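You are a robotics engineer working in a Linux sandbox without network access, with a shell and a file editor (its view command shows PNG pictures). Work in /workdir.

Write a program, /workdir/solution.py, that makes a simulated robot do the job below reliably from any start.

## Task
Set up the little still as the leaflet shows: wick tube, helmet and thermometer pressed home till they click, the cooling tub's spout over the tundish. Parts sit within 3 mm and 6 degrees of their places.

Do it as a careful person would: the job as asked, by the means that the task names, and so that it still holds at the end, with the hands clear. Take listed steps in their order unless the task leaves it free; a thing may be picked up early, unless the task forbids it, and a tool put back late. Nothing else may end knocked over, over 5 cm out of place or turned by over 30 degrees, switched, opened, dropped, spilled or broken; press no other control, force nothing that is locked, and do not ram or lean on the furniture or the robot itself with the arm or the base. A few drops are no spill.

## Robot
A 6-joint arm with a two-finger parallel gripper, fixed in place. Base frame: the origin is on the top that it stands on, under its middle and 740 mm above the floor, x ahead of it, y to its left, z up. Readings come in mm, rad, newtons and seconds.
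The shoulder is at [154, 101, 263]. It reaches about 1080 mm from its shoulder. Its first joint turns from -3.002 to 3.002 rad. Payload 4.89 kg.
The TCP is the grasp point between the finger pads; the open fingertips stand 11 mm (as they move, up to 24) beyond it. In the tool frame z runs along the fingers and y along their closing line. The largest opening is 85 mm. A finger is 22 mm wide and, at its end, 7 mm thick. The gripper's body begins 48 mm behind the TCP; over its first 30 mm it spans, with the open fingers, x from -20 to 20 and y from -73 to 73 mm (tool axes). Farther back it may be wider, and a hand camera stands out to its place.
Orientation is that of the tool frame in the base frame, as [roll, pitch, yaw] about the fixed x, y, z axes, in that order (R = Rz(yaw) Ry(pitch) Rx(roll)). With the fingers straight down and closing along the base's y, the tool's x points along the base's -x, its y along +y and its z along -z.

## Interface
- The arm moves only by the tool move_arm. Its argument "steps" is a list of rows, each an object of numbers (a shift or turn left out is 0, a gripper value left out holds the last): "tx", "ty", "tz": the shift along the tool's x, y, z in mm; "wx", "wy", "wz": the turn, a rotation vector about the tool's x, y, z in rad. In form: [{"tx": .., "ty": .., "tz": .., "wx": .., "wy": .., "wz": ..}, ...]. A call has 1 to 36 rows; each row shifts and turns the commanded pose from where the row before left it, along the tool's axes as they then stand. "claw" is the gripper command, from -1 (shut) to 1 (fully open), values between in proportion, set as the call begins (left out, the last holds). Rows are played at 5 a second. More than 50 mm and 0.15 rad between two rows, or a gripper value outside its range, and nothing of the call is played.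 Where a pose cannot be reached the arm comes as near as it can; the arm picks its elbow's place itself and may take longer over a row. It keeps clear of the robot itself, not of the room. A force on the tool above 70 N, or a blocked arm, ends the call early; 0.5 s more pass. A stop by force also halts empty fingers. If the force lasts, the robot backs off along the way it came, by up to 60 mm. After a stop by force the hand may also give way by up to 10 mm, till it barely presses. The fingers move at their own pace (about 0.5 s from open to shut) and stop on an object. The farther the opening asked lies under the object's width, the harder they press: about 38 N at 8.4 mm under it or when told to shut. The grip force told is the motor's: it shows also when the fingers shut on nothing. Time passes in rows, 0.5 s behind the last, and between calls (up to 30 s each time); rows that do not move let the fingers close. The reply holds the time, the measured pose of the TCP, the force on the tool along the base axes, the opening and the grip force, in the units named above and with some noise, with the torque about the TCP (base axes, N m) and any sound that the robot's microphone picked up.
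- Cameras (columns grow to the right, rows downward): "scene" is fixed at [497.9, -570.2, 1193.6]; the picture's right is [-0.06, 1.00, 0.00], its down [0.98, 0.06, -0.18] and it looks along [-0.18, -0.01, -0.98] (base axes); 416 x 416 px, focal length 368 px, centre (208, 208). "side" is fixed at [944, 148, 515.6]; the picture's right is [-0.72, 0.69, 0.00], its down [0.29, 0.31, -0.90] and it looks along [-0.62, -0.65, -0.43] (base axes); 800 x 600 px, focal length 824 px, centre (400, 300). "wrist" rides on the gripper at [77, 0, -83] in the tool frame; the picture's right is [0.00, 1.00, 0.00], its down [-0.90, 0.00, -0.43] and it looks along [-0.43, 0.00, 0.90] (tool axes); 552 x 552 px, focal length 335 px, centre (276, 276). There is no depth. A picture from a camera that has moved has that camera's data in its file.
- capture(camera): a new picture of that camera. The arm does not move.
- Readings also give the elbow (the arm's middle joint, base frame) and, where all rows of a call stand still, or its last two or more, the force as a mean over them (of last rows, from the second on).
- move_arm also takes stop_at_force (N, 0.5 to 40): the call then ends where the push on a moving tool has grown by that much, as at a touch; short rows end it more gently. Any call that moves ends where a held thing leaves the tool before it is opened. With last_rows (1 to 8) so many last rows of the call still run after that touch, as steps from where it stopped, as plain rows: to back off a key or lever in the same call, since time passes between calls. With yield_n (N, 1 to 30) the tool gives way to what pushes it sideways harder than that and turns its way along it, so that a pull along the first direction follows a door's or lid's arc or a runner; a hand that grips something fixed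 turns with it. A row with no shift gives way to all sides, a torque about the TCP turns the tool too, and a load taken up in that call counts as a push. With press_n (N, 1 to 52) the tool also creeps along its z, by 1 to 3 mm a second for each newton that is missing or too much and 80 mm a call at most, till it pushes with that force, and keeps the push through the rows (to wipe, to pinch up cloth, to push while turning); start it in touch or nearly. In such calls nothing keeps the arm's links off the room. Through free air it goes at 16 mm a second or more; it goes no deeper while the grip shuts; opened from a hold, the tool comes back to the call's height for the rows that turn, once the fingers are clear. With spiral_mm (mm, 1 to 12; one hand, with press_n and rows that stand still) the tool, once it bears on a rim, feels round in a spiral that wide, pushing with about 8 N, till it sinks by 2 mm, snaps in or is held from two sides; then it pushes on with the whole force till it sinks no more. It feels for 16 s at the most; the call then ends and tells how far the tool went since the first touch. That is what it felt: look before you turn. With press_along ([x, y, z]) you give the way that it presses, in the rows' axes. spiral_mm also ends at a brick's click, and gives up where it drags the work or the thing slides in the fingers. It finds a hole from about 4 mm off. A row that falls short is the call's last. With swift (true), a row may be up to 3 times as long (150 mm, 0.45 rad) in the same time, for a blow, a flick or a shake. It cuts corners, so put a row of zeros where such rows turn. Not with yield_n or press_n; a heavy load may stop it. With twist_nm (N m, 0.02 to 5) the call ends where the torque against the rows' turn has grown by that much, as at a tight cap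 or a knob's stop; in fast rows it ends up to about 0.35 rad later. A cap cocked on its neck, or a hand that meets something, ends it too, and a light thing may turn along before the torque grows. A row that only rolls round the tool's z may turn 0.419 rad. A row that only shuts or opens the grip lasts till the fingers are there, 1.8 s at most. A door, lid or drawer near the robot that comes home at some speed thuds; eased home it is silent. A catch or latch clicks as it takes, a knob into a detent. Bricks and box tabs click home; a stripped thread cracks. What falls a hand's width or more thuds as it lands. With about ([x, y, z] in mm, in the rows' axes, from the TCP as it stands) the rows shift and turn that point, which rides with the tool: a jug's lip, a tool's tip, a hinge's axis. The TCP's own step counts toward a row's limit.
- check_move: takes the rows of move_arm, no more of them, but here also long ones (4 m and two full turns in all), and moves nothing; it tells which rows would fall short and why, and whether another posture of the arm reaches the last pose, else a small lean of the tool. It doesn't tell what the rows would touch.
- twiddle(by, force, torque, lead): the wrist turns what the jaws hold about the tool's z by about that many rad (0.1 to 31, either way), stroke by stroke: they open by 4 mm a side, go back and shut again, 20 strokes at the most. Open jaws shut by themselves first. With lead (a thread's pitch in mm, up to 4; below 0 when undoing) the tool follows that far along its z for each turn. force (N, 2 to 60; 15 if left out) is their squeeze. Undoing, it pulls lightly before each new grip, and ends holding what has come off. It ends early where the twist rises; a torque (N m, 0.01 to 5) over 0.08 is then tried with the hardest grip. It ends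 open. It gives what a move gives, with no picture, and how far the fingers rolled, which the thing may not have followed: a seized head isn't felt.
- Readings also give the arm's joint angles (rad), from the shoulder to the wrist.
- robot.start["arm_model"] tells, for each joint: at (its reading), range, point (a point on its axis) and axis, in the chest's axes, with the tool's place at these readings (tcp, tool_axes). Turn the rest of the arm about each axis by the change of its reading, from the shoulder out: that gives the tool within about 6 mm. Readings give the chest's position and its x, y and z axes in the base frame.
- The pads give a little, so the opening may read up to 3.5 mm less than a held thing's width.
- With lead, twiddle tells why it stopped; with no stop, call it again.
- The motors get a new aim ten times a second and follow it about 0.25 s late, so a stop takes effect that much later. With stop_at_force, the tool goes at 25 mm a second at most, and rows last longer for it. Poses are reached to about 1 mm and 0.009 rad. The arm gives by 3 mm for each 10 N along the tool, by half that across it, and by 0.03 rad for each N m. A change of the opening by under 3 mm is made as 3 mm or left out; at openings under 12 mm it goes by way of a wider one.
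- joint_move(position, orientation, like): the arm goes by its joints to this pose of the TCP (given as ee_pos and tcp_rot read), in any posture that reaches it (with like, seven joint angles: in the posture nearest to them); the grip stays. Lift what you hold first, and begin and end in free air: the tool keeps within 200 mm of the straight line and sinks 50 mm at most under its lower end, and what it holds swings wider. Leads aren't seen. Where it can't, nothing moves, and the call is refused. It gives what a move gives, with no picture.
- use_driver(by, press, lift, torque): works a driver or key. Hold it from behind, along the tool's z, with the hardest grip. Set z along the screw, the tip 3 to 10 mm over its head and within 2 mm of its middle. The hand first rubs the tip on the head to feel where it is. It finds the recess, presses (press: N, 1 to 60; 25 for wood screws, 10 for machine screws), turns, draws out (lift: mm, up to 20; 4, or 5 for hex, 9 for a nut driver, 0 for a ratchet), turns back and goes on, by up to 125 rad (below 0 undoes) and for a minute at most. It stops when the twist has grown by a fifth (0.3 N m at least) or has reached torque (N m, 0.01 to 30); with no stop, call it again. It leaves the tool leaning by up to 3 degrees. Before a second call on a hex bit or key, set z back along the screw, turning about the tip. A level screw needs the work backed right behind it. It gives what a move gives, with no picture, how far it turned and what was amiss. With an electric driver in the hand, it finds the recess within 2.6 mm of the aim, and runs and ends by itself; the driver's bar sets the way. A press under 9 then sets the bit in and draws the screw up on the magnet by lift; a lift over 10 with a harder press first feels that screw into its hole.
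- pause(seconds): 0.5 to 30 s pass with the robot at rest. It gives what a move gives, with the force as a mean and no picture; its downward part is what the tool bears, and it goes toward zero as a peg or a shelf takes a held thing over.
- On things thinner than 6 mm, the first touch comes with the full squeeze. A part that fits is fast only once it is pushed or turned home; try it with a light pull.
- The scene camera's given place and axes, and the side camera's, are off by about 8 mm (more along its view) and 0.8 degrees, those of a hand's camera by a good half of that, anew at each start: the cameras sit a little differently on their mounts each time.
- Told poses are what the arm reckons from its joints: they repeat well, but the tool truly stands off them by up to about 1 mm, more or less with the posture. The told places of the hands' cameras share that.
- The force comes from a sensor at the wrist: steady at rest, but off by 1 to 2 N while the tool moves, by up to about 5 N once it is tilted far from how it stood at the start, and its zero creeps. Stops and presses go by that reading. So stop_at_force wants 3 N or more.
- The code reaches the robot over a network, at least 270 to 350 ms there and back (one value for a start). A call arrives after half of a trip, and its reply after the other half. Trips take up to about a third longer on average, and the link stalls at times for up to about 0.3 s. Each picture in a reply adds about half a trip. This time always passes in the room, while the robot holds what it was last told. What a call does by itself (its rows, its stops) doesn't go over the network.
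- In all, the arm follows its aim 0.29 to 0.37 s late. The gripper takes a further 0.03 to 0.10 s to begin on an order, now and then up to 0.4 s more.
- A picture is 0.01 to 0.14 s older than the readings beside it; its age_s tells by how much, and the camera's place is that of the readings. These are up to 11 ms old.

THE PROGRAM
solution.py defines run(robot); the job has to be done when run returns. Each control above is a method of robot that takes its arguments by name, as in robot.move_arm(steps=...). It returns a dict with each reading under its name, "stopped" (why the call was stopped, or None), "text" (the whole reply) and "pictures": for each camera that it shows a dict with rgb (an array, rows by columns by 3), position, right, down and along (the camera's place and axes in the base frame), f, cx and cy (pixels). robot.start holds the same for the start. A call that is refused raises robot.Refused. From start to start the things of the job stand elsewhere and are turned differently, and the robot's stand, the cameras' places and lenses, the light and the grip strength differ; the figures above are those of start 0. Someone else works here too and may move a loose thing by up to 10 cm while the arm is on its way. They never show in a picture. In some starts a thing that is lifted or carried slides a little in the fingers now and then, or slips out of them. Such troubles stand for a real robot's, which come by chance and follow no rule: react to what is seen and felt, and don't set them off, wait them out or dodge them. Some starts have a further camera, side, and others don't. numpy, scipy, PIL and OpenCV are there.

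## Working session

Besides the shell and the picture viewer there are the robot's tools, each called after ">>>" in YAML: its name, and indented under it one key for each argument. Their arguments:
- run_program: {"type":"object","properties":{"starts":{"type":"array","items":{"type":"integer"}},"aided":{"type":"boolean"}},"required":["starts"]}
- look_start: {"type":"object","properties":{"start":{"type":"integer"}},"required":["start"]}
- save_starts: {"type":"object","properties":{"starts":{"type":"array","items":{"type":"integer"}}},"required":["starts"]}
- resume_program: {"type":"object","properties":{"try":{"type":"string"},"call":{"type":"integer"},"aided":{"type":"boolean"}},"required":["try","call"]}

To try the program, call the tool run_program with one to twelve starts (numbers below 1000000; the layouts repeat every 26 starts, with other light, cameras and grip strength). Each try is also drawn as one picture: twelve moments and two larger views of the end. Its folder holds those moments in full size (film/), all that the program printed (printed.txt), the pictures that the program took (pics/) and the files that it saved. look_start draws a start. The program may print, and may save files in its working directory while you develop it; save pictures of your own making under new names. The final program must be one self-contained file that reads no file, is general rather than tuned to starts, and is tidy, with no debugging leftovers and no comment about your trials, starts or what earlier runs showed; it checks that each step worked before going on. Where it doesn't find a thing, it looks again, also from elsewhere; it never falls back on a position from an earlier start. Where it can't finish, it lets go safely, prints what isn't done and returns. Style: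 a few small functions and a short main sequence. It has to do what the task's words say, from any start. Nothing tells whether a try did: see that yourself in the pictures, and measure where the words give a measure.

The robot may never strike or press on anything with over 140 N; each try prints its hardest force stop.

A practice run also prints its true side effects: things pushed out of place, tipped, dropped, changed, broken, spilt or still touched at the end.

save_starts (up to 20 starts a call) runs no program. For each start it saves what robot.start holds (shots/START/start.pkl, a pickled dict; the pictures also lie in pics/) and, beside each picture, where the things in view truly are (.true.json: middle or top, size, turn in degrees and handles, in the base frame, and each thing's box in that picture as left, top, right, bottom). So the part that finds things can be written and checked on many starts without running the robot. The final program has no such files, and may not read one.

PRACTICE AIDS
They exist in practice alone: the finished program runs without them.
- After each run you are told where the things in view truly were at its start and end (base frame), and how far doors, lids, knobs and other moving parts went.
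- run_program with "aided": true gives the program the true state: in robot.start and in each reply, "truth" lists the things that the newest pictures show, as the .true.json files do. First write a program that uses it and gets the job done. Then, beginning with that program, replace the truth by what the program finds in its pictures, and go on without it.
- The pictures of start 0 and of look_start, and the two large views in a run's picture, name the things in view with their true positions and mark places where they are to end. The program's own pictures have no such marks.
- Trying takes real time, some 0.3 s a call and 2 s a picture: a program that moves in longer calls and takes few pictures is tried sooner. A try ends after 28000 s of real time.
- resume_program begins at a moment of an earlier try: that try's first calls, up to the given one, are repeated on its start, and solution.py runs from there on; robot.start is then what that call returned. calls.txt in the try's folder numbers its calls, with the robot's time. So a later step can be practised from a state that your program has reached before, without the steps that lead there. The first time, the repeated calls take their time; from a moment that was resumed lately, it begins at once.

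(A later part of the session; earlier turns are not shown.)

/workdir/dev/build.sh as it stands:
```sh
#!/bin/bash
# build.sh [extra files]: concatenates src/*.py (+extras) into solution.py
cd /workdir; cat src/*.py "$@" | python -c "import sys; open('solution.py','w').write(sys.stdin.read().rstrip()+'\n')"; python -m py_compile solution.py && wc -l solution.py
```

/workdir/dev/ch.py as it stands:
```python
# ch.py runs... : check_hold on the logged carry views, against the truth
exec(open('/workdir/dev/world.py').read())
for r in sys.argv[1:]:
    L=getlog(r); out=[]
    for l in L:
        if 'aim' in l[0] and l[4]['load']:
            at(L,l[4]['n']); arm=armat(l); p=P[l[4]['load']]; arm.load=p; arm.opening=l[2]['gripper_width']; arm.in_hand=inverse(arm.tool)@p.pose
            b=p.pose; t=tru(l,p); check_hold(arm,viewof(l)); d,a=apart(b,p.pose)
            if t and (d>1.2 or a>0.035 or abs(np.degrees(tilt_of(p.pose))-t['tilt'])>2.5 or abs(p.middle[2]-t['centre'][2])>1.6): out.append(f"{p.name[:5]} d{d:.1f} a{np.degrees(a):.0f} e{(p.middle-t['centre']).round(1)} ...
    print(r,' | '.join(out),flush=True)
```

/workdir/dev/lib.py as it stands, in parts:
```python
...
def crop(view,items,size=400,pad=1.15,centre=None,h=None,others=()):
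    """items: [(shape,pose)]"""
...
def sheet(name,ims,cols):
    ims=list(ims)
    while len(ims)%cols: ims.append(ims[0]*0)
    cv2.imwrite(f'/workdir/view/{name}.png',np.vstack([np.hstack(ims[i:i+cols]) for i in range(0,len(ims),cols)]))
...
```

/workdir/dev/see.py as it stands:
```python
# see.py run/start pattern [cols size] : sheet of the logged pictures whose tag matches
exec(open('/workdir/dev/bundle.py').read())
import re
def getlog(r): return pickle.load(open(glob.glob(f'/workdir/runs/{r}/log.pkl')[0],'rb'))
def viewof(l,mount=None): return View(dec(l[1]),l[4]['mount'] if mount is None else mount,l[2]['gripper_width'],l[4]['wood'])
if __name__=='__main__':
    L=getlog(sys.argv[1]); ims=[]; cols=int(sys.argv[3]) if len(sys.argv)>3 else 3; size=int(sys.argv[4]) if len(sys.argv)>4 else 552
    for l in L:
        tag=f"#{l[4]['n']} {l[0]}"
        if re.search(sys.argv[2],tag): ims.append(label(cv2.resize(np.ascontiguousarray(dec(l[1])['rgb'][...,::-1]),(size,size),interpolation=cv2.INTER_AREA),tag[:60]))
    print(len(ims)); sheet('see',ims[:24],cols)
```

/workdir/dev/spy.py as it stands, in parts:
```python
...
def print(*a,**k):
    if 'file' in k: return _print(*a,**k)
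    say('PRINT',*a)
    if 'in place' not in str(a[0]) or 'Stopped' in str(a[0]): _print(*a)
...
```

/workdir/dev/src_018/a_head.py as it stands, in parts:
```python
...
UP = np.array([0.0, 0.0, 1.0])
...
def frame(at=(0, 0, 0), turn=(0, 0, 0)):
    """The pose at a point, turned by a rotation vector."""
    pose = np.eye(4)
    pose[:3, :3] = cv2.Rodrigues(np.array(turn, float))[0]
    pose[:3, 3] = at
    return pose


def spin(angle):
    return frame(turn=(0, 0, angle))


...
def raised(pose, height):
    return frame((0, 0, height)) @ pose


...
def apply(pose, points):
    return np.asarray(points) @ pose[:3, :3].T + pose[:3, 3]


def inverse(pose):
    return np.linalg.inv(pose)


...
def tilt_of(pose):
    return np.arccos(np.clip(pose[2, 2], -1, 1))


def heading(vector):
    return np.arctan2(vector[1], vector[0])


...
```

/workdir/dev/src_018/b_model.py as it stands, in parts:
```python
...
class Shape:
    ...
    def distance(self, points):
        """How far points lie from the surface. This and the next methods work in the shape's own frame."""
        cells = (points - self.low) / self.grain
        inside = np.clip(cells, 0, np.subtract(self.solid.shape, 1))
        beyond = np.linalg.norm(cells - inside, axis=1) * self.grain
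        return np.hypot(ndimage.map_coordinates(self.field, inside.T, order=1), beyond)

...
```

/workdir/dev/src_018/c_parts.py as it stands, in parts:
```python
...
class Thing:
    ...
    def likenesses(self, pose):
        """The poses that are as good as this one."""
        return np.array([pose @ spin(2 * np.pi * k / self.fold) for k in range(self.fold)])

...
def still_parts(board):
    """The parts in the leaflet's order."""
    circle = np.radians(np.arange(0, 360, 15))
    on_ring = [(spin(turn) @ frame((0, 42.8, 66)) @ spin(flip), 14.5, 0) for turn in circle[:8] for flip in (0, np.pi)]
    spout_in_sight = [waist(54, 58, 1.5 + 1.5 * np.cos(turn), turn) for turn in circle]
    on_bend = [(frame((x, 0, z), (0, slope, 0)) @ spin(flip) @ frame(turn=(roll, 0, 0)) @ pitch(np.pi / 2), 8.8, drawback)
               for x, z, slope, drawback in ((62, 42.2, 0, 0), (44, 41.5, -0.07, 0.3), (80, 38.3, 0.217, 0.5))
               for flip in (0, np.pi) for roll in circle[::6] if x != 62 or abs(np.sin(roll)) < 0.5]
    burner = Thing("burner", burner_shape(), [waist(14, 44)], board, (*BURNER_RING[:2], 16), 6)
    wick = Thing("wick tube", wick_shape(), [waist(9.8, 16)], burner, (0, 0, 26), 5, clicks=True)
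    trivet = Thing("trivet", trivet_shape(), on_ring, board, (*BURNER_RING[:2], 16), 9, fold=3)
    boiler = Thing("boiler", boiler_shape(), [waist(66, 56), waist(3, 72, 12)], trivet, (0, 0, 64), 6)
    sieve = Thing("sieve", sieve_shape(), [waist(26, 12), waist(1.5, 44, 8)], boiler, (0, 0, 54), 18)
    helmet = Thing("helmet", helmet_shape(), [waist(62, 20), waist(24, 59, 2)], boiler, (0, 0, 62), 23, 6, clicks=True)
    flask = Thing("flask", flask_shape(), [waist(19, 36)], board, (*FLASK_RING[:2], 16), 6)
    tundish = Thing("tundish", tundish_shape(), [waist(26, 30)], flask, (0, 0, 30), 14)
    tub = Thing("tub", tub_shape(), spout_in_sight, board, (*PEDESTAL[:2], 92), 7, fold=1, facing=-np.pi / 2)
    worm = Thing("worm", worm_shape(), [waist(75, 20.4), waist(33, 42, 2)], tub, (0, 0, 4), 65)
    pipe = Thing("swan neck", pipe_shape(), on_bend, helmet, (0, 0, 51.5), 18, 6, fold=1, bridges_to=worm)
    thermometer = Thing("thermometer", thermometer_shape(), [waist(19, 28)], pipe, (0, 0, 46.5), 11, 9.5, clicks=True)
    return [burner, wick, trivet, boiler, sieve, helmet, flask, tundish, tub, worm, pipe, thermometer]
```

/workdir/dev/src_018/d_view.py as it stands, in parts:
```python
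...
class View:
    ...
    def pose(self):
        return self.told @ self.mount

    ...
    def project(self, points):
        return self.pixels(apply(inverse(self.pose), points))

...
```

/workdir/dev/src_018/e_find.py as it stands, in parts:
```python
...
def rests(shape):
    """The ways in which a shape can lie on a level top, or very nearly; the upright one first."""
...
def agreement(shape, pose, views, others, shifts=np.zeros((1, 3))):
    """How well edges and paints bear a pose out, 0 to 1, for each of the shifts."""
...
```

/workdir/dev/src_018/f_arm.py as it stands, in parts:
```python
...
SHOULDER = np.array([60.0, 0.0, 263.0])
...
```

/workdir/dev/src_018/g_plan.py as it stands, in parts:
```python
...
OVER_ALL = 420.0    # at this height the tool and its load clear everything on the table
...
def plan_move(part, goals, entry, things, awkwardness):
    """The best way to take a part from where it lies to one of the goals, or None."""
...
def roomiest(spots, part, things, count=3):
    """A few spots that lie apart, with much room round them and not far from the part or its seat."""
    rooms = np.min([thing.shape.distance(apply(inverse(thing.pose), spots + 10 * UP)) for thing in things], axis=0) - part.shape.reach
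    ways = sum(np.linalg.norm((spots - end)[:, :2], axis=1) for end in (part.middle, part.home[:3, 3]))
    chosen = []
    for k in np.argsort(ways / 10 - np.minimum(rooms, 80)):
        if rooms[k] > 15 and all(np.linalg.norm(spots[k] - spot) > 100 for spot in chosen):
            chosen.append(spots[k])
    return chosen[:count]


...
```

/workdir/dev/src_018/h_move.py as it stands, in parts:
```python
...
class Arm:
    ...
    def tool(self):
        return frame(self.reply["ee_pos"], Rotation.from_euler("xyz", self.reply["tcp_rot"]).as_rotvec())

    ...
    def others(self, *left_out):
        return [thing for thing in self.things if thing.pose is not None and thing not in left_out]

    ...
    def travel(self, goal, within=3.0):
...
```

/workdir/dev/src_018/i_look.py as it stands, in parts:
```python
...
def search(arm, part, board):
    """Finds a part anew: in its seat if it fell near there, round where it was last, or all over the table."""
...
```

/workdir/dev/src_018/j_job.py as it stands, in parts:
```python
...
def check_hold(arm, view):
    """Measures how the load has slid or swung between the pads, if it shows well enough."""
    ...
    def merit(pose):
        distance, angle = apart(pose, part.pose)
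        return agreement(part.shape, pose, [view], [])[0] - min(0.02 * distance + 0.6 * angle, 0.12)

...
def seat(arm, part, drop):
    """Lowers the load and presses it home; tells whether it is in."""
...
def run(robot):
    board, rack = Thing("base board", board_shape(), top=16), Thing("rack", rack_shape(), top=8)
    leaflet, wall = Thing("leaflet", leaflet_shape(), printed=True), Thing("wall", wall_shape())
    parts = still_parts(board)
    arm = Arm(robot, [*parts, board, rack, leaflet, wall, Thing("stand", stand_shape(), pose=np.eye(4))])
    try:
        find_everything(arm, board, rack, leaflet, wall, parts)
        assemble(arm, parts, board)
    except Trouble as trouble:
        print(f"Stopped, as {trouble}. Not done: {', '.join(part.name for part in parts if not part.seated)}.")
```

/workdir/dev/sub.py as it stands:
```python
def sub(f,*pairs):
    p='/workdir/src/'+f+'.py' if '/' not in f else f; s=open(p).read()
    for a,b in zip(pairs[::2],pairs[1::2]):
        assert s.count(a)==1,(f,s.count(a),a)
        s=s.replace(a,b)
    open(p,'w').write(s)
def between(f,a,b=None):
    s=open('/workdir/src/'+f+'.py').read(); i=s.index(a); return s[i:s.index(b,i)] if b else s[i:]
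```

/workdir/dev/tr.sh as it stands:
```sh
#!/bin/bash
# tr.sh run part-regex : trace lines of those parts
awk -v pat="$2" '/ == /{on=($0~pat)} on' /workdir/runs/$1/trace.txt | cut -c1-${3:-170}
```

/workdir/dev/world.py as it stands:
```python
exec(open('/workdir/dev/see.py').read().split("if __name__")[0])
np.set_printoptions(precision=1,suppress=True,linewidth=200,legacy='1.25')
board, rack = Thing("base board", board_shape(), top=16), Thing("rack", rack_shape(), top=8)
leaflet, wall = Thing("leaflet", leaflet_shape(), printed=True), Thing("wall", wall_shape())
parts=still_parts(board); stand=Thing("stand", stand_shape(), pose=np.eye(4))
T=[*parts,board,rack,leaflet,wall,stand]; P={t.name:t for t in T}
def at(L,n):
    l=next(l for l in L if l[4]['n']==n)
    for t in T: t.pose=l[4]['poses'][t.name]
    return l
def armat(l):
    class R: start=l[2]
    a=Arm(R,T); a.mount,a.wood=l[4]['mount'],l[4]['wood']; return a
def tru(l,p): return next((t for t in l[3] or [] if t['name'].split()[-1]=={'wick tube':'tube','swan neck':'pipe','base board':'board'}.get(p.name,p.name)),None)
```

```bash
cd /workdir && dev/tr.sh 018_start8 "trivet|tub " 175; dev/tr.sh 018_start24 thermo 175; dev/tr.sh 018_start5 wick 175
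```

```text
#123 == trivet 334.2 try 0 err [-0.3 -0.8  0. ] tilt 0.0/0 yaw 0.1
#123   plan_move cost 0.8 w 14.5 lift 14 lean 0/0 at [ 202.3 -826.2   80.3]
#127   locate 0.56 moved [0.2 0.7 0. ] err [-0.1 -0.2  0. ] tilt 0.0/0 yaw 0.2
#132   locate 0.50 moved [ 0.3 -0.1  0. ] err [ 0.2 -0.3  0. ] tilt 0.0/0 yaw 0.1
#138   locate 0.51 moved [0.5 0.9 0. ] err [-0.3  0.6  0. ] tilt 0.0/0 yaw 0.1
#139   take width 12.8 F [ 0.  -0.3 -2.7]
#140    MOVE trivet:follow<travel<put [] wrist_force: [0.1, -0.6, -0.3] | gripper_width: 0.0 | stopped in row 11: the held thing left the tool
#140   put TROUBLE it slipped out of the fingers
#140 PRINT trivet: it slipped out of the fingers
#142   let_go 
#144    TRUTH MOVED boiler [283.0, -696.0, 36.0] [285.0, -693.0, 36.0] 0
#148   jogged 0.74 -> 0.74 tilt 180 -> 180 at [ 271.2 -934.    35.3]
#148   identify found [('trivet', 0.74)] missing []
#148   find_nearby trivet err [-0.8  0.   0.3] tilt 179.7/180
#148   search trivet err [-0.8  0.   0.3] tilt 179.7/180
#148   recheck 
#155   jogged 0.73 -> 0.73 tilt 180 -> 180 at [ 271.  -933.9   35.6]
#155   study trivet err [-1.   0.1  0.6] tilt 179.8/180
#155 == trivet 411.9 try 1 err [-1.   0.1  0.6] tilt 179.8/180
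#155   plan_move None
#155   plan_regrip cost 29.3 lean 45/52 to [513.1  -5.9  33.9] tilt 97 153s
#160   locate 0.68 moved [-0.4 -0.5  0. ] err [-1.3 -0.3  0.6] tilt 179.8/180
#166   locate 0.53 moved [ 0.2 -0.  -0. ] err [-1.1 -0.3  0.6] tilt 179.8/180
#169    TRUTH MOVED trivet [272.0, -934.0, 35.0] [275.0, -933.0, 35.0] 180
#169   locate 0.55 moved [2.9 0.7 0. ] err [-1.3 -0.6  0.6] tilt 179.8/180
#170   take width 12.0 F [ 1.2  0.1 -2.1]
#177   set_down 
#185   jogged 0.06 -> 0.06 tilt 96 -> 96 at [507.5 -44.   54.1]
#185   study trivet none 8s
#191   identify found [('trivet', 0.62)] missing []
#191   find_nearby trivet err [ 0.4 -0.4  0.6] tilt 68.5/69
#191   search trivet err [ 0.4 -0.4  0.6] tilt 68.5/69
#198   jogged 0.63 -> 0.63 tilt 69 -> 69 at [471.5 -55.4  36.6]
#198   study trivet err [ 0.5 -0.4  0.6] tilt 68.5/69 13s
#198 == trivet 582.1 try 3 err [ 0.5 -0.4  0.6] tilt 68.5/69
#198   plan_move cost 4.2 w 14.5 lift 14 lean 39/30 at [510.7 -13.8  59.1]
#201   locate 0.59 moved [-0.3 -0.3  0. ] err [ 0.2 -0.7  0.6] tilt 68.5/69
#207   locate 0.55 moved [-0.  -0.  -0.4] err [ 0.2 -0.6  0.3] tilt 68.4/69
#213   locate 0.50 moved [ 0.7 -1.8  0. ] err [-0.2 -0.8 -0.7] tilt 68.4/69
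#214   take width 13.6 F [ 0.5 -1.5 -2. ]
#220   check_hold 0.48 d [-0.3  0.2 -0.2] [-0.3 -0.  -0.1] err [-1.6 -0.5  0. ] tilt 0.6/0 yaw -0.9
#220   sighted base board [-0.2 -0.2] + [-0.1 -0.1]
#225   lower True [ 0.2 -0.5 -0.2] F [-0.1 -0.3  0.6]
#227   press clicked False sank [ 0.2  0.  -0.3] calls 2 F [-1.   1.5 10.6]
#235   misfit trivet 0.31 score 0.55 d [ 0.5  0.6 -0.3] err [-0.2  0.4 -0.3] tilt 0.9/0 yaw -0.1
#235   sighted trivet [0. 0.] + [-0.   0.1]
#235 PRINT trivet: in place
#439 == tub 1084.6 try 0 err [ 0.9 -0.2  0. ] tilt 0.0/0 yaw 0.4
#439   plan_move cost 1.2 w 58 lift 14 lean 0/0 at [ 484.9 -266.4   63.1]
#443   locate 0.57 moved [-0.3 -0.3  0. ] err [ 0.7 -0.5  0. ] tilt 0.0/0 yaw 0.5
#449   locate 0.53 moved [-0.   0.2  0. ] err [ 0.7 -0.4  0. ] tilt 0.0/0 yaw 0.4
#455   locate 0.49 moved [0.3 0.2 0. ] err [ 0.  -0.2  0. ] tilt 0.0/0 yaw 0.5
#456   take width 58.0 F [ 0.  -0.6 -1.2]
#462   check_hold 0.51 d [ 0.1 -0.1  1.9] [ 0.1  0.1 -0. ] err [-1.3  1.1 -1.2] tilt 0.2/0 yaw 4.2
#462   sighted base board [0.4 0.2] + [-0.2 -0.1]
#467   lower True [-0.5 -0.4 -0.9] F [-0.3  0.3  1.2]
#469   press clicked False sank [-0.1  0.   0. ] calls 2 F [-0.9  4.6 13.4]
#477   misfit tub 1.07 score 0.68 d [ 0.5 -1.3  0.5] err [-0.6 -0.5  0.5] tilt 0.6/0 yaw 0.8
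#477 PRINT tub: it does not sit right
#478   let_go 
#484   jogged 0.68 -> 0.68 tilt 1 -> 1 at [ 306.8 -371.4  126.5]
#484   study tub err [-0.2 -0.4  0.5] tilt 0.6/0 yaw 0.6
#484 == tub 1181.1 try 1 err [-0.2 -0.4  0.5] tilt 0.6/0 yaw 0.6
#484   plan_move cost 3.0 w 58 lift 23 lean 1/0 at [ 289.6 -370.1  155.4]
#487   locate 0.62 moved [ 0.2 -0.1  0. ] err [-0.  -0.6  0.5] tilt 0.6/0 yaw 0.5
#493   locate 0.60 moved [-0.1  0.3  0. ] err [-0.2 -0.4  0.5] tilt 0.6/0 yaw 0.4
#499   locate 0.53 moved [-0.1  0.4  0. ] err [-0.3  0.1  0.5] tilt 0.6/0 yaw 0.5
#500   take width 58.0 F [-0.7  0.1 -1.3]
#502   check_hold 0.58 d [-0.4  0.2 -0.2] [-0.3 -0.4  0.1] err [-0.4  0.   0.6] tilt 0.4/1 yaw 0.3
#502   sighted base board [0.2 0.2] + [0.  0.1]
#507   lower True [ 0.4 -0.5  0.6] F [-0.2 -0.7  1.6]
#509   press clicked False sank [ 0.2 -0.1 -0.1] calls 2 F [-2.3 -1.  12.3]
#516   misfit tub 0.29 score 0.66 d [ 0.8 -0.4  0.1] err [-0.4  0.4  0.1] tilt 0.4/0 yaw 0.1
#516   sighted tub [0. 0.] + [-0.  0.]
#516 PRINT tub: in place
#524   jogged 0.55 -> 0.55 tilt 90 -> 90 at [ 256.7 -191.1   28.6]
#524   study worm err [-0.3 -0.1  0.6] tilt 89.8/90
#449 == thermometer 1013.2 try 0 err [0.2 0.5 0. ] tilt 0.0/0
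#449   plan_move cost 4.6 w 28 lift 14 lean 30/30 at [  40.2 -330.    31. ]
#452   locate 0.74 moved [-1.4  0.2  0. ] err [-1.2  0.7  0. ] tilt 0.0/0
#458   locate 0.81 moved [ 1.7 -0.9  0. ] err [ 0.5 -0.1  0. ] tilt 0.0/0
#464   locate 0.83 moved [-0.2  0.4  0. ] err [-0.7  0.3  0. ] tilt 0.0/0
#465   take width 27.4 F [0.7 0.7 0.2]
#469   check_hold 0.81 d [-1.2 -0.1 -0.7] [-0.  -5.2 -0. ] err [-0.3 -0.3  0.6] tilt 4.6/0
#469   sighted swan neck [ 0.1 -0.1] + [0. 0.]
#474   lower True [0.7 0.3 8.7] F [-0.4  0.9  1.5]
#488   press clicked False sank [  0.5   1.4 -16.8] calls 14 F [ 0.   2.2 29.5]
#510    MOVE thermometer:follow<shift<press<push_home [] wrist_force: [-1.9, -4.0, 13.6] | gripper_width: 0.0 | heard: snap
#510   press clicked True sank [-0.3 -2.6 -8. ] calls 7 F [-1.7 -4.  13.7]
#516   push_home 
#519   misfit thermometer 1.84 score 0.75 d [0.2 2.2 1.3] err [-0.1  0.3  0.3] tilt 7.4/2
#519   sighted thermometer [0. 0.] + [0.3 0.3]
#519 PRINT thermometer: in place
#524   misfit tundish 0.16 score 0.71 d [-0.3 -0.2  0.5] err [ 1.  -0.5  0. ] tilt 0.3/0
#524   recheck 
#524 END 1157.8 166.57158759
#76 == wick tube 229.1 try 0 err [-0.1  0.1 -0.5] tilt 0.0/0
#76   plan_move cost 10.1 w 16 lift 17 lean 15/15 at [ 318.7 -119.4   40.3] 40s
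#80   locate 0.63 moved [-0.3  0.3  0. ] err [-0.4  0.4 -0.5] tilt 0.0/0
#86    TRUTH MOVED tube [313.0, -118.0, 18.0] [259.0, -154.0, 16.0] 90
#86   locate TROUBLE it is not where it was
#86   take TROUBLE it is not where it was
#86 PRINT wick tube: it is not where it was
#87   let_go 
#94   jogged 0.01 -> 0.01 tilt 0 -> 0 at [ 313.9 -118.3   17.5]
#94   study wick tube none
#103   jogged 0.32 -> 0.41 tilt 0 -> 9 at [ 258.1 -154.6   14.2]
#103   identify found [] missing ['wick tube']
#103   jogged 0.32 -> 0.41 tilt 0 -> 9 at [ 258.1 -154.6   14.2]
#103   identify found [] missing ['wick tube']
#110   jogged 0.35 -> 0.35 tilt 90 -> 90 at [ 258.7 -154.    15.6]
#110   identify found [('wick tube', 0.35)] missing []
#110   find_nearby wick tube err [-0.3 -0.  -0.4] tilt 89.9/90 14s
#110   search wick tube err [-0.3 -0.  -0.4] tilt 89.9/90 14s
#117   jogged 0.55 -> 0.55 tilt 90 -> 90 at [ 258.4 -154.1   15.5]
#117   study wick tube err [-0.6 -0.1 -0.5] tilt 90.1/90 19s
#117 == wick tube 402.9 try 2 err [-0.6 -0.1 -0.5] tilt 90.1/90
#117   plan_move None 29s
#117   plan_regrip cost 24.6 lean 30/71 to [ 442.5 -160.7   21.4] tilt 49 260s
#121   locate 0.35 moved [ 0.1 -0.4  0. ] err [-0.5 -0.5 -0.5] tilt 90.1/90
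#127   locate 0.46 moved [-0.2  0.  -0.2] err [-0.6 -0.5 -0.7] tilt 89.8/90
#133   locate 0.38 moved [-0.3  0.6  0. ] err [-1.   0.2 -0.7] tilt 89.8/90
#134   take width 15.6 F [-1.4 -0.9  0.2]
#140   set_down 
#148   jogged 0.75 -> 0.75 tilt 49 -> 49 at [ 426.1 -161.     8.3]
#148   study wick tube err [ 0.1  0.  -0.7] tilt 48.9/47
#148 == wick tube 508.3 try 3 err [ 0.1  0.  -0.7] tilt 48.9/47
#148   plan_move cost 14.9 w 16 lift 14 lean 4/45 at [ 418.3 -160.9   31.3] 42s
#152   locate 0.76 moved [0.2 0.1 0. ] err [ 0.2  0.2 -0.7] tilt 48.9/47
#158   locate 0.82 moved [-0.  -0.1 -0.4] err [ 0.3  0.  -1. ] tilt 48.2/47
#164   locate 0.72 moved [-0.2  0.4  0. ] err [ 0.1  0.5 -1. ] tilt 48.2/47
#165   take width 15.6 F [-1.1 -0.5 -0.8]
#169   check_hold 0.81 d [ 0.1  0.3 -0.1] [-0.1  0.  -0.1] err [-0.8 -0.9  0.6] tilt 0.7/1
#169   sighted burner [-0.7 -0.2] + [-0.1  0. ]
#174   lower True [-0.1  0.1  1.4] F [ 0.1 -1.3  1.8]
#177    MOVE wick tube:follow<shift<press<seat<put [] wrist_force: [-1.9, -1.6, 14.5] | gripper_width: 15.6 | heard: snap
#177   press clicked True sank [ 0.3  0.  -1.4] calls 3 F [-0.6 -1.3 13.3]
#186   misfit wick tube 0.28 score 0.62 d [-0.2 -0.   0.2] err [-0.7 -0.1 -0.3] tilt 1.1/0
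#186   sighted wick tube [0. 0.] + [0.  0.1]
#186 PRINT wick tube: in place
```

```bash
cd /workdir && export OMP_NUM_THREADS=1 OPENBLAS_NUM_THREADS=1; grep -h "check_hold" runs/018*/trace.txt | awk '{print}' | python3 -c "
import sys,re
for l in sys.stdin:
    m=re.search(r'tilt ([\d.]+)/(\d+)',l); e=re.search(r'err \[(.*?)\]',l); y=re.search(r'yaw (-?[\d.]+)',l)
    if abs(float(m[1])-float(m[2]))>1.8 or abs(float(e[1].split()[2]))>1.6 or (y and abs(float(y[1]))>2) or float(m[2])>1: print(l.strip())
"; cat > /tmp/t6.py <<'E'
exec(open('/workdir/dev/world.py').read())
L=getlog('018_start24'); ims=[]
for l in L:
    if l[0].startswith('thermo') and ('aim' in l[0] or l[4]['load']):
        at(L,l[4]['n']); arm=armat(l); p=P['thermometer']; arm.load=p; arm.opening=l[2]['gripper_width']; arm.in_hand=inverse(arm.tool)@p.pose
        b=p.pose; v=viewof(l); check_hold(arm,v); print(l[4]['n'],l[0],'%.2f %.2f'%(agreement(p.shape,b,[v],[])[0],agreement(p.shape,p.pose,[v],[])[0]),tru(l,p),p.middle)
        c=v.project(p.middle); ims+=[crop(v,[(p.shape,q)],330,centre=c,h=70) for q in (b,p.pose)]
sheet('see',ims,4)
E
python /tmp/t6.py
```

```text
#154   check_hold 0.38 d [ 0.1 -0.1  1.8] [0.  0.3 0.2] err [ 2.   0.7 -0.1] tilt 0.3/3 yaw -2.3
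#450   check_hold 0.61 d [-0.   0.1  0. ] [-0.  -0.  -0.1] err [ 2.8 -2.7 -0.9] tilt 0.4/2 yaw -0.4
#469   check_hold 0.81 d [-1.2 -0.1 -0.7] [-0.  -5.2 -0. ] err [-0.3 -0.3  0.6] tilt 4.6/0
#126   check_hold 0.33 d [-0.3 -0.2  0.2] [ 0.2 -0.1  0.2] err [-0.4  0.7 -0.1] tilt 0.1/1 yaw -2.1
#436   check_hold 0.63 d [ 0.  -0.1  0. ] [-0.1  0.   0.2] err [ 1.8  0.6 -0.5] tilt 0.5/2 yaw 0.2
#423   check_hold 0.13 d [0. 0. 0.] [0. 0. 0.] err [-1.   0.4  0.7] tilt 0.7/2
#462   check_hold 0.51 d [ 0.1 -0.1  1.9] [ 0.1  0.1 -0. ] err [-1.3  1.1 -1.2] tilt 0.2/0 yaw 4.2
#545   check_hold 0.27 d [ 0.1 -0.   0.1] [ 0.   0.1 -0. ] err [-0.4 -0.4  2.3] tilt 0.5/0
464 thermometer:take 0.69 0.78 {'name': 'still thermometer', 'centre': [35.0, -327.0, 12.0], 'size': [28.0, 28.0, 24.0], 'yaw': 72.0, 'tilt': 0, 'foot_top_z': [0.0, 24.0]} [  34.4 -327.    11.9]
469 thermometer:aim<put 0.55 0.80 {'name': 'still thermometer', 'centre': [290.0, -631.0, 281.0], 'size': [28.0, 28.0, 24.0], 'yaw': 161.0, 'tilt': 0, 'foot_top_z': [269.0, 293.0]} [ 289.7 -631.3  281.7]
```

View /workdir/view/see.png

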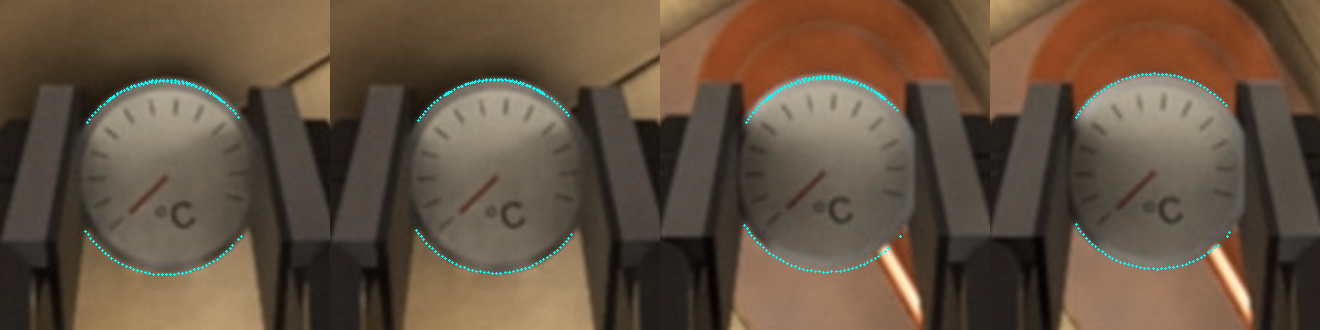

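```bash
cd /workdir && export OMP_NUM_THREADS=1 OPENBLAS_NUM_THREADS=1; pkill -f plan2.py; python - <<'E'
exec(open('dev/sub.py').read())
sub('j_job',"min(0.02 * distance + 0.6 * angle, 0.12)","min(0.02 * distance, 0.12) - min(1.5 * angle, 0.12)")
E
cat > /tmp/t7.py <<'E'
exec(open('/workdir/dev/world.py').read())
L=getlog('017_start40'); l=next(l for l in L if l[0].startswith('burner')); del L
for t in T: t.pose=l[4]['poses'][t.name]
arm=armat(l); p=P['trivet']; places=[q.middle*(1,1,0) for q in parts if q.pose is not None]+[board.pose[:3,3]]
spots=np.array([a+s*(b-a) for a,b in itertools.permutations(places,2) for s in (0,.25,.5)])
for q in parts[:2]: q.pose=q.home
th=arm.others(p); free=roomiest(spots,p,th); print(free, board.pose[:3,3])
way=next(w for w in rests(p.shape) if abs(np.degrees(tilt_of(w))-69)<2)
s=free[int(sys.argv[1])]
print(np.min([t.shape.distance(apply(inverse(t.pose),s[None]+10*UP)) for t in th]))
for turn in np.radians(np.arange(0,360,60)):
    p.pose=frame(s)@spin(turn)@way; t0=time.time()
    pl=plan_move(p,p.likenesses(p.home),p.entry,th,arm.awkwardness); print(np.degrees(heading(p.pose[:3,2])).round(),pl and round(pl.cost,1),round(time.time()-t0),flush=True)
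E
timeout 500 python /tmp/t7.py 0 > /tmp/p1.txt 2>&1 & timeout 500 python /tmp/t7.py 1; wait; cat /tmp/p1.txt; python dev/ch.py 018_start24 017_start29
```

```text
[array([ 382.8, -885.4,    0. ]), array([ 362.6, -766. ,    0. ])] [ 302.2 -407.7    0. ]
101.25796297935723
0.0 3.6 1
60.0 3.9 1
120.0 4.6 1
180.0 4.8 1
-120.0 5.9 2
-60.0 11.7 13
[array([ 382.8, -885.4,    0. ]), array([ 362.6, -766. ,    0. ])] [ 302.2 -407.7    0. ]
146.59077950844417
0.0 9.8 7
60.0 3.5 1
120.0 3.1 1
180.0 5.4 1
-120.0 None 36
-60.0 None 33
018_start24 
017_start29 worm d0.1 a0 e[-0.1 -0.4 -3.2] t0/4 | worm d0.3 a0 e[ 0.9  0.1 -1.4] t1/4
```

```bash
cd /workdir && export OMP_NUM_THREADS=1 OPENBLAS_NUM_THREADS=1; python - <<'E'
exec(open('dev/sub.py').read())
sub('c_parts',"""    spout_in_sight =""","""    on_ring += [(spin(turn) @ frame((0, 43.5, 66), (flip, 0, 0)), 8, 4) for turn in circle[2:7:2] for flip in (-np.pi / 2, np.pi / 2)]
    spout_in_sight =""")
sub('g_plan','''    """A few spots that lie apart, with much room round them and not far from the part or its seat."""''','''    """A few spots that lie apart, in easy reach, with much room round them and not far from the part or its seat."""''',
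'''    chosen = []
    for k in np.argsort(ways / 10 - np.minimum(rooms, 80)):''','''    strain, chosen = np.abs(np.linalg.norm((spots - SHOULDER)[:, :2], axis=1) - 550), []
    for k in np.argsort(ways / 10 + np.maximum(strain, 100) / 4 - np.minimum(rooms, 80)):''')
sub('j_job','''        print(f"Stopped, as {trouble}. Not done: {', '.join(part.name for part in parts if not part.seated)}.")''','''        print(f"Stopped, as {trouble}. Not done: {', '.join(part.name for part in parts if not part.seated)}.")
    with suppress(Trouble):
        arm.travel(raised(arm.tool, max(OVER_ALL - arm.tool[2, 3], 0)))''')
E
timeout 500 python /tmp/t7.py 0; dev/build.sh dev/spy.py; nohup nice -n 19 python dev/plan2.py 017_start40 5 3 trivet > /tmp/p1.txt 2>&1 &
```

```text
[array([ 352.4, -826.8,    0. ])] [ 302.2 -407.7    0. ]
141.85964386361368
0.0 5.4 2
60.0 3.9 1
120.0 3.4 1
180.0 4.9 2
-120.0 10.0 12
-60.0 27.0 31
1897 solution.py
```

>>> run_program:
  starts: [1,2,9,17,18,20,25,38,52]
  aided: true

```text
start 1: the program ran to its end; ended at 1039 s after 495 calls; force stops 0; side effects: none; picture: runs/019_start1/film.png
truly, at the start (base frame, mm): spirit burner middle [502.0, -738.0, 16.0], turned -107.0 degrees; iron trivet middle [351.0, -942.0, 35.0], turned -53.0 degrees; copper boiler middle [387.0, -765.0, 36.0], turned 51.0 degrees; mash sieve middle [213.0, -678.0, 16.0], turned 143.0 degrees; sample flask middle [347.0, -340.0, 22.0], turned 4.0 degrees; enamel tundish middle [367.0, -233.0, 16.0], turned 115.0 degrees; cooling tub middle [425.0, -44.0, 34.0], turned -55.0 degrees; copper worm middle [443.0, -359.0, 42.0], turned 134.0 degrees; swan neck pipe middle [230.0, -200.0, 53.0], turned 90.0 degrees; brass wick tube middle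 [215.0, -494.0, 10.0], turned 109.0 degrees; copper helmet middle [187.0, -808.0, 35.0], turned -55.0 degrees; still thermometer middle [447.0, -486.0, 12.0], turned 154.0 degrees
truly, at the end (base frame, mm): spirit burner middle [290.0, -578.0, 32.0], turned -123.0 degrees; iron trivet middle [290.0, -579.0, 51.0], turned -30.0 degrees; copper boiler middle [291.0, -579.0, 116.0], turned 51.0 degrees; mash sieve middle [291.0, -578.0, 149.0], turned 144.0 degrees; sample flask middle [351.0, -419.0, 38.0], turned -106.0 degrees; enamel tundish middle [351.0, -419.0, 62.0], turned 100.0 degrees; cooling tub middle [308.0, -419.0, 126.0], turned 91.0 degrees; copper worm middle [291.0, -420.0, 138.0], turned 123.0 degrees; swan neck pipe middle [291.0, -499.0, 207.0], turned 90.0 degrees; copper helmet middle [291.0, -579.0, 177.0], turned -41.0 degrees; still thermometer middle [291.0, -578.0, 252.0], turned 138.0 degrees

start 2: the program ran to its end; ended at 1194 s after 571 calls; force stops 0; side effects: none; picture: runs/019_start2/film.png
truly, at the start (base frame, mm): spirit burner middle [449.0, -407.0, 16.0], turned 133.0 degrees; iron trivet middle [339.0, -937.0, 35.0], turned -61.0 degrees; copper boiler middle [401.0, -779.0, 36.0], turned 2.0 degrees; mash sieve middle [272.0, -722.0, 16.0], turned 87.0 degrees; sample flask middle [392.0, -296.0, 22.0], turned 34.0 degrees; enamel tundish middle [457.0, -33.0, 16.0], turned -141.0 degrees; cooling tub middle [468.0, -211.0, 34.0], turned 73.0 degrees; copper worm middle [145.0, -387.0, 42.0], turned -34.0 degrees; swan neck pipe middle [228.0, -200.0, 53.0], turned 90.0 degrees; copper helmet middle [461.0, -598.0, 35.0], turned -83.0 degrees; still thermometer middle [440.0,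 -515.0, 12.0], turned 89.0 degrees
truly, at the end (base frame, mm): spirit burner middle [288.0, -578.0, 32.0], turned 120.0 degrees; iron trivet middle [289.0, -579.0, 51.0], turned -149.0 degrees; copper boiler middle [289.0, -577.0, 116.0], turned 3.0 degrees; mash sieve middle [289.0, -578.0, 149.0], turned 92.0 degrees; sample flask middle [348.0, -419.0, 38.0], turned 48.0 degrees; enamel tundish middle [348.0, -419.0, 62.0], turned 172.0 degrees; cooling tub middle [305.0, -419.0, 126.0], turned 90.0 degrees; copper worm middle [289.0, -418.0, 138.0], turned -44.0 degrees; swan neck pipe middle [289.0, -498.0, 207.0], turned 90.0 degrees; copper helmet middle [289.0, -577.0, 177.0], turned -77.0 degrees; still thermometer middle [289.0, -577.0, 252.0], turned 64.0 degrees
sieve: it is not where it was
tundish: it slipped out of the fingers

start 9: the program ran to its end; ended at 1257 s after 554 calls; force stops 1, the hardest at 70 N; side effects: none; picture: runs/019_start9/film.png
truly, at the start (base frame, mm): spirit burner middle [446.0, -915.0, 16.0], turned -81.0 degrees; iron trivet middle [352.0, -933.0, 35.0], turned -91.0 degrees; copper boiler middle [322.0, -740.0, 36.0], turned -152.0 degrees; mash sieve middle [462.0, -522.0, 16.0], turned 142.0 degrees; sample flask middle [483.0, -434.0, 22.0], turned -70.0 degrees; enamel tundish middle [419.0, -86.0, 16.0], turned -172.0 degrees; cooling tub middle [486.0, -244.0, 34.0], turned 125.0 degrees; copper worm middle [368.0, -304.0, 42.0], turned 101.0 degrees; swan neck pipe middle [229.0, -201.0, 53.0], turned 90.0 degrees; brass wick tube middle [428.0, -320.0, 10.0], turned -69.0 degrees; copper helmet middle [452.0, -700.0, 35.0], turned -66.0 degrees; still thermometer middle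 [162.0, -473.0, 12.0], turned -169.0 degrees
truly, at the end (base frame, mm): spirit burner middle [290.0, -579.0, 32.0], turned -111.0 degrees; iron trivet middle [290.0, -579.0, 51.0], turned 90.0 degrees; copper boiler middle [290.0, -579.0, 116.0], turned -136.0 degrees; mash sieve middle [290.0, -579.0, 149.0], turned 127.0 degrees; sample flask middle [350.0, -420.0, 38.0], turned -69.0 degrees; enamel tundish middle [350.0, -420.0, 62.0], turned 158.0 degrees; cooling tub middle [306.0, -419.0, 126.0], turned 90.0 degrees; copper worm middle [289.0, -419.0, 138.0], turned 51.0 degrees; swan neck pipe middle [289.0, -500.0, 206.0], turned 90.0 degrees; copper helmet middle [290.0, -579.0, 177.0], turned -65.0 degrees; still thermometer middle [290.0, -579.0, 252.0], turned -153.0 degrees
wick tube: it is not where it was
wick tube: something is in the fingers' way
tub: it is not where it was

start 17: the program ran to its end; ended at 1388 s after 601 calls; force stops 0; side effects: none; picture: runs/019_start17/film.png
truly, at the start (base frame, mm): spirit burner middle [449.0, -615.0, 16.0], turned -27.0 degrees; iron trivet middle [278.0, -673.0, 35.0], turned 14.0 degrees; copper boiler middle [453.0, -372.0, 36.0], turned 53.0 degrees; mash sieve middle [436.0, -506.0, 16.0], turned -135.0 degrees; sample flask middle [331.0, -216.0, 22.0], turned -73.0 degrees; enamel tundish middle [377.0, 16.0, 16.0], turned -146.0 degrees; cooling tub middle [411.0, -179.0, 34.0], turned -2.0 degrees; copper worm middle [122.0, -262.0, 42.0], turned 106.0 degrees; swan neck pipe middle [228.0, -100.0, 53.0], turned 90.0 degrees; brass wick tube middle [388.0, -93.0, 10.0], turned 164.0 degrees; copper helmet middle [288.0, -865.0, 35.0], turned -94.0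 degrees; still thermometer middle [167.0, -411.0, 12.0], turned 11.0 degrees
truly, at the end (base frame, mm): spirit burner middle [288.0, -479.0, 32.0], turned -27.0 degrees; iron trivet middle [289.0, -479.0, 51.0], turned -30.0 degrees; copper boiler middle [288.0, -479.0, 116.0], turned 40.0 degrees; mash sieve middle [288.0, -479.0, 149.0], turned -179.0 degrees; sample flask middle [349.0, -318.0, 38.0], turned -73.0 degrees; enamel tundish middle [349.0, -319.0, 62.0], turned -175.0 degrees; cooling tub middle [304.0, -319.0, 126.0], turned 90.0 degrees; copper worm middle [287.0, -319.0, 138.0], turned -169.0 degrees; swan neck pipe middle [287.0, -400.0, 206.0], turned 91.0 degrees; brass wick tube middle [288.0, -479.0, 52.0], turned 119.0 degrees; copper helmet middle [288.0, -479.0, 177.0], turned -93.0 degrees; still thermometer middle [288.0, -479.0, 252.0], turned 41.0 degrees
worm: there is no free way

start 18: the program ran to its end; ended at 1185 s after 537 calls; force stops 0; side effects: none; picture: runs/019_start18/film.png
truly, at the start (base frame, mm): spirit burner middle [206.0, -755.0, 16.0], turned -99.0 degrees; iron trivet middle [257.0, -897.0, 35.0], turned -108.0 degrees; copper boiler middle [466.0, -509.0, 36.0], turned 86.0 degrees; mash sieve middle [373.0, -937.0, 16.0], turned 128.0 degrees; sample flask middle [172.0, -561.0, 22.0], turned -167.0 degrees; enamel tundish middle [373.0, -78.0, 16.0], turned -112.0 degrees; cooling tub middle [470.0, -159.0, 34.0], turned -172.0 degrees; copper worm middle [460.0, -339.0, 42.0], turned -172.0 degrees; swan neck pipe middle [230.0, -250.0, 53.0], turned 90.0 degrees; brass wick tube middle [114.0, -390.0, 10.0], turned -136.0 degrees; copper helmet middle [442.0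, -787.0, 35.0], turned 161.0 degrees; still thermometer middle [210.0, -647.0, 12.0], turned -3.0 degrees
truly, at the end (base frame, mm): spirit burner middle [291.0, -630.0, 32.0], turned -99.0 degrees; iron trivet middle [290.0, -629.0, 51.0], turned 90.0 degrees; copper boiler middle [291.0, -629.0, 116.0], turned 70.0 degrees; mash sieve middle [290.0, -629.0, 149.0], turned 158.0 degrees; sample flask middle [351.0, -469.0, 38.0], turned 147.0 degrees; enamel tundish middle [351.0, -469.0, 62.0], turned -124.0 degrees; cooling tub middle [307.0, -470.0, 126.0], turned 90.0 degrees; copper worm middle [289.0, -470.0, 138.0], turned 168.0 degrees; swan neck pipe middle [290.0, -550.0, 206.0], turned 91.0 degrees; brass wick tube middle [291.0, -630.0, 52.0], turned -121.0 degrees; copper helmet middle [291.0, -629.0, 177.0], turned 144.0 degrees; still thermometer middle [291.0, -629.0, 252.0], turned 94.0 degrees
swan neck: it slipped out of the fingers

start 20: the program ran to its end; ended at 1102 s after 518 calls; force stops 0; side effects: none; picture: runs/019_start20/film.png
truly, at the start (base frame, mm): spirit burner middle [474.0, -729.0, 16.0], turned -64.0 degrees; iron trivet middle [268.0, -921.0, 35.0], turned -119.0 degrees; copper boiler middle [269.0, -752.0, 36.0], turned -153.0 degrees; mash sieve middle [500.0, -596.0, 16.0], turned 101.0 degrees; sample flask middle [481.0, -502.0, 22.0], turned 158.0 degrees; enamel tundish middle [118.0, -462.0, 16.0], turned -122.0 degrees; cooling tub middle [461.0, -230.0, 34.0], turned -100.0 degrees; copper worm middle [358.0, -326.0, 42.0], turned 60.0 degrees; swan neck pipe middle [230.0, -200.0, 53.0], turned 90.0 degrees; brass wick tube middle [189.0, -543.0, 10.0], turned -44.0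 degrees; copper helmet middle [403.0, -867.0, 35.0], turned 19.0 degrees; still thermometer middle [400.0, -91.0, 12.0], turned 57.0 degrees; leaflet middle [38.0, -811.0, 133.0], turned 81.0 degrees
truly, at the end (base frame, mm): spirit burner middle [290.0, -579.0, 32.0], turned -79.0 degrees; iron trivet middle [290.0, -580.0, 51.0], turned -150.0 degrees; copper boiler middle [289.0, -581.0, 116.0], turned -152.0 degrees; mash sieve middle [289.0, -581.0, 149.0], turned 103.0 degrees; sample flask middle [350.0, -420.0, 38.0], turned 159.0 degrees; enamel tundish middle [350.0, -420.0, 62.0], turned -92.0 degrees; cooling tub middle [307.0, -420.0, 126.0], turned 91.0 degrees; copper worm middle [289.0, -420.0, 138.0], turned 44.0 degrees; swan neck pipe middle [288.0, -501.0, 207.0], turned 90.0 degrees; brass wick tube middle [290.0, -579.0, 52.0], turned 0.0 degrees; copper helmet middle [289.0, -581.0, 177.0], turned 49.0 degrees; still thermometer middle [287.0, -581.0, 252.0], turned 74.0 degrees
thermometer: it is not where it was

start 25: the program ran to its end; ended at 1078 s after 539 calls; force stops 0; side effects: none; picture: runs/019_start25/film.png
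truly, at the start (base frame, mm): spirit burner middle [460.0, -675.0, 16.0], turned -178.0 degrees; iron trivet middle [344.0, -919.0, 35.0], turned 164.0 degrees; copper boiler middle [124.0, -542.0, 36.0], turned -174.0 degrees; mash sieve middle [381.0, -729.0, 16.0], turned -154.0 degrees; sample flask middle [389.0, -181.0, 22.0], turned -112.0 degrees; enamel tundish middle [135.0, -422.0, 16.0], turned -78.0 degrees; cooling tub middle [436.0, -286.0, 34.0], turned 130.0 degrees; copper worm middle [57.0, -272.0, 42.0], turned 25.0 degrees; swan neck pipe middle [230.0, -201.0, 53.0], turned 90.0 degrees; brass wick tube middle [437.0, -448.0, 10.0], turned 33.0 degrees; copper helmet middle [483.0, -540.0, 35.0], turned 136.0 degrees; still thermometer middle [404.0, -555.0, 12.0], turned 60.0 degrees
truly, at the end (base frame, mm): spirit burner middle [290.0, -580.0, 32.0], turned 168.0 degrees; iron trivet middle [290.0, -581.0, 51.0], turned 90.0 degrees; copper boiler middle [290.0, -580.0, 116.0], turned -143.0 degrees; mash sieve middle [290.0, -580.0, 149.0], turned -138.0 degrees; sample flask middle [350.0, -420.0, 38.0], turned -37.0 degrees; enamel tundish middle [350.0, -420.0, 62.0], turned -48.0 degrees; cooling tub middle [306.0, -420.0, 126.0], turned 90.0 degrees; copper worm middle [289.0, -420.0, 138.0], turned 72.0 degrees; swan neck pipe middle [290.0, -500.0, 206.0], turned 90.0 degrees; brass wick tube middle [290.0, -580.0, 52.0], turned 18.0 degrees; copper helmet middle [290.0, -580.0, 177.0], turned 120.0 degrees; still thermometer middle [290.0, -579.0, 252.0], turned 121.0 degrees
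trivet: it does not sit right

start 38: the program ran to its end; ended at 1016 s after 498 calls; force stops 0; side effects: none; picture: runs/019_start38/film.png
truly, at the start (base frame, mm): spirit burner middle [338.0, -748.0, 16.0], turned -44.0 degrees; iron trivet middle [252.0, -856.0, 35.0], turned -80.0 degrees; copper boiler middle [461.0, -668.0, 36.0], turned -118.0 degrees; mash sieve middle [158.0, -444.0, 16.0], turned -18.0 degrees; sample flask middle [479.0, -409.0, 22.0], turned -160.0 degrees; enamel tundish middle [170.0, -325.0, 16.0], turned 64.0 degrees; cooling tub middle [425.0, -167.0, 34.0], turned -55.0 degrees; copper worm middle [391.0, -322.0, 42.0], turned -75.0 degrees; swan neck pipe middle [230.0, -201.0, 53.0], turned 90.0 degrees; brass wick tube middle [145.0, -385.0, 10.0], turned -8.0 degrees; copper helmet middle [399.0, -837.0, 35.0], turned -84.0 degrees; still thermometer middle [479.0, -272.0, 12.0], turned 162.0 degrees; leaflet middle [59.0, -749.0, 133.0], turned 94.0 degrees
truly, at the end (base frame, mm): spirit burner middle [290.0, -580.0, 32.0], turned -43.0 degrees; iron trivet middle [290.0, -581.0, 51.0], turned -150.0 degrees; copper boiler middle [290.0, -582.0, 116.0], turned -133.0 degrees; mash sieve middle [290.0, -582.0, 149.0], turned -4.0 degrees; sample flask middle [351.0, -420.0, 38.0], turned -176.0 degrees; enamel tundish middle [351.0, -420.0, 62.0], turned 80.0 degrees; cooling tub middle [306.0, -420.0, 126.0], turned 90.0 degrees; copper worm middle [290.0, -421.0, 138.0], turned -86.0 degrees; swan neck pipe middle [290.0, -503.0, 206.0], turned 90.0 degrees; brass wick tube middle [290.0, -580.0, 52.0], turned -7.0 degrees; copper helmet middle [290.0, -582.0, 177.0], turned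 -98.0 degrees; still thermometer middle [290.0, -582.0, 252.0], turned 133.0 degrees

start 52: the program ran to its end; ended at 1408 s after 617 calls; force stops 0; side effects: none; picture: runs/019_start52/film.png
truly, at the start (base frame, mm): spirit burner middle [165.0, -695.0, 16.0], turned -86.0 degrees; iron trivet middle [414.0, -958.0, 35.0], turned 72.0 degrees; copper boiler middle [505.0, -675.0, 36.0], turned 0.0 degrees; mash sieve middle [124.0, -579.0, 16.0], turned -174.0 degrees; sample flask middle [400.0, -334.0, 22.0], turned 27.0 degrees; enamel tundish middle [148.0, -516.0, 16.0], turned -56.0 degrees; cooling tub middle [160.0, -399.0, 34.0], turned 84.0 degrees; copper worm middle [302.0, -392.0, 42.0], turned 174.0 degrees; swan neck pipe middle [229.0, -251.0, 53.0], turned 90.0 degrees; brass wick tube middle [416.0, -415.0, 10.0], turned -153.0 degrees; copper helmet middle [334.0, -829.0, 35.0], turned -73.0 degrees; still thermometer middle [409.0, -197.0, 12.0], turned -168.0 degrees
truly, at the end (base frame, mm): spirit burner middle [290.0, -630.0, 32.0], turned -86.0 degrees; iron trivet middle [290.0, -630.0, 51.0], turned 90.0 degrees; copper boiler middle [291.0, -630.0, 116.0], turned -15.0 degrees; mash sieve middle [291.0, -630.0, 149.0], turned -157.0 degrees; sample flask middle [350.0, -471.0, 38.0], turned 26.0 degrees; enamel tundish middle [350.0, -471.0, 62.0], turned -27.0 degrees; cooling tub middle [307.0, -471.0, 126.0], turned 91.0 degrees; copper worm middle [290.0, -471.0, 138.0], turned -74.0 degrees; swan neck pipe middle [290.0, -551.0, 206.0], turned 90.0 degrees; brass wick tube middle [290.0, -630.0, 52.0], turned -135.0 degrees; copper helmet middle [291.0, -630.0, 177.0], turned -72.0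 degrees; still thermometer middle [290.0, -630.0, 252.0], turned 162.0 degrees
wick tube: it is not where it was
```

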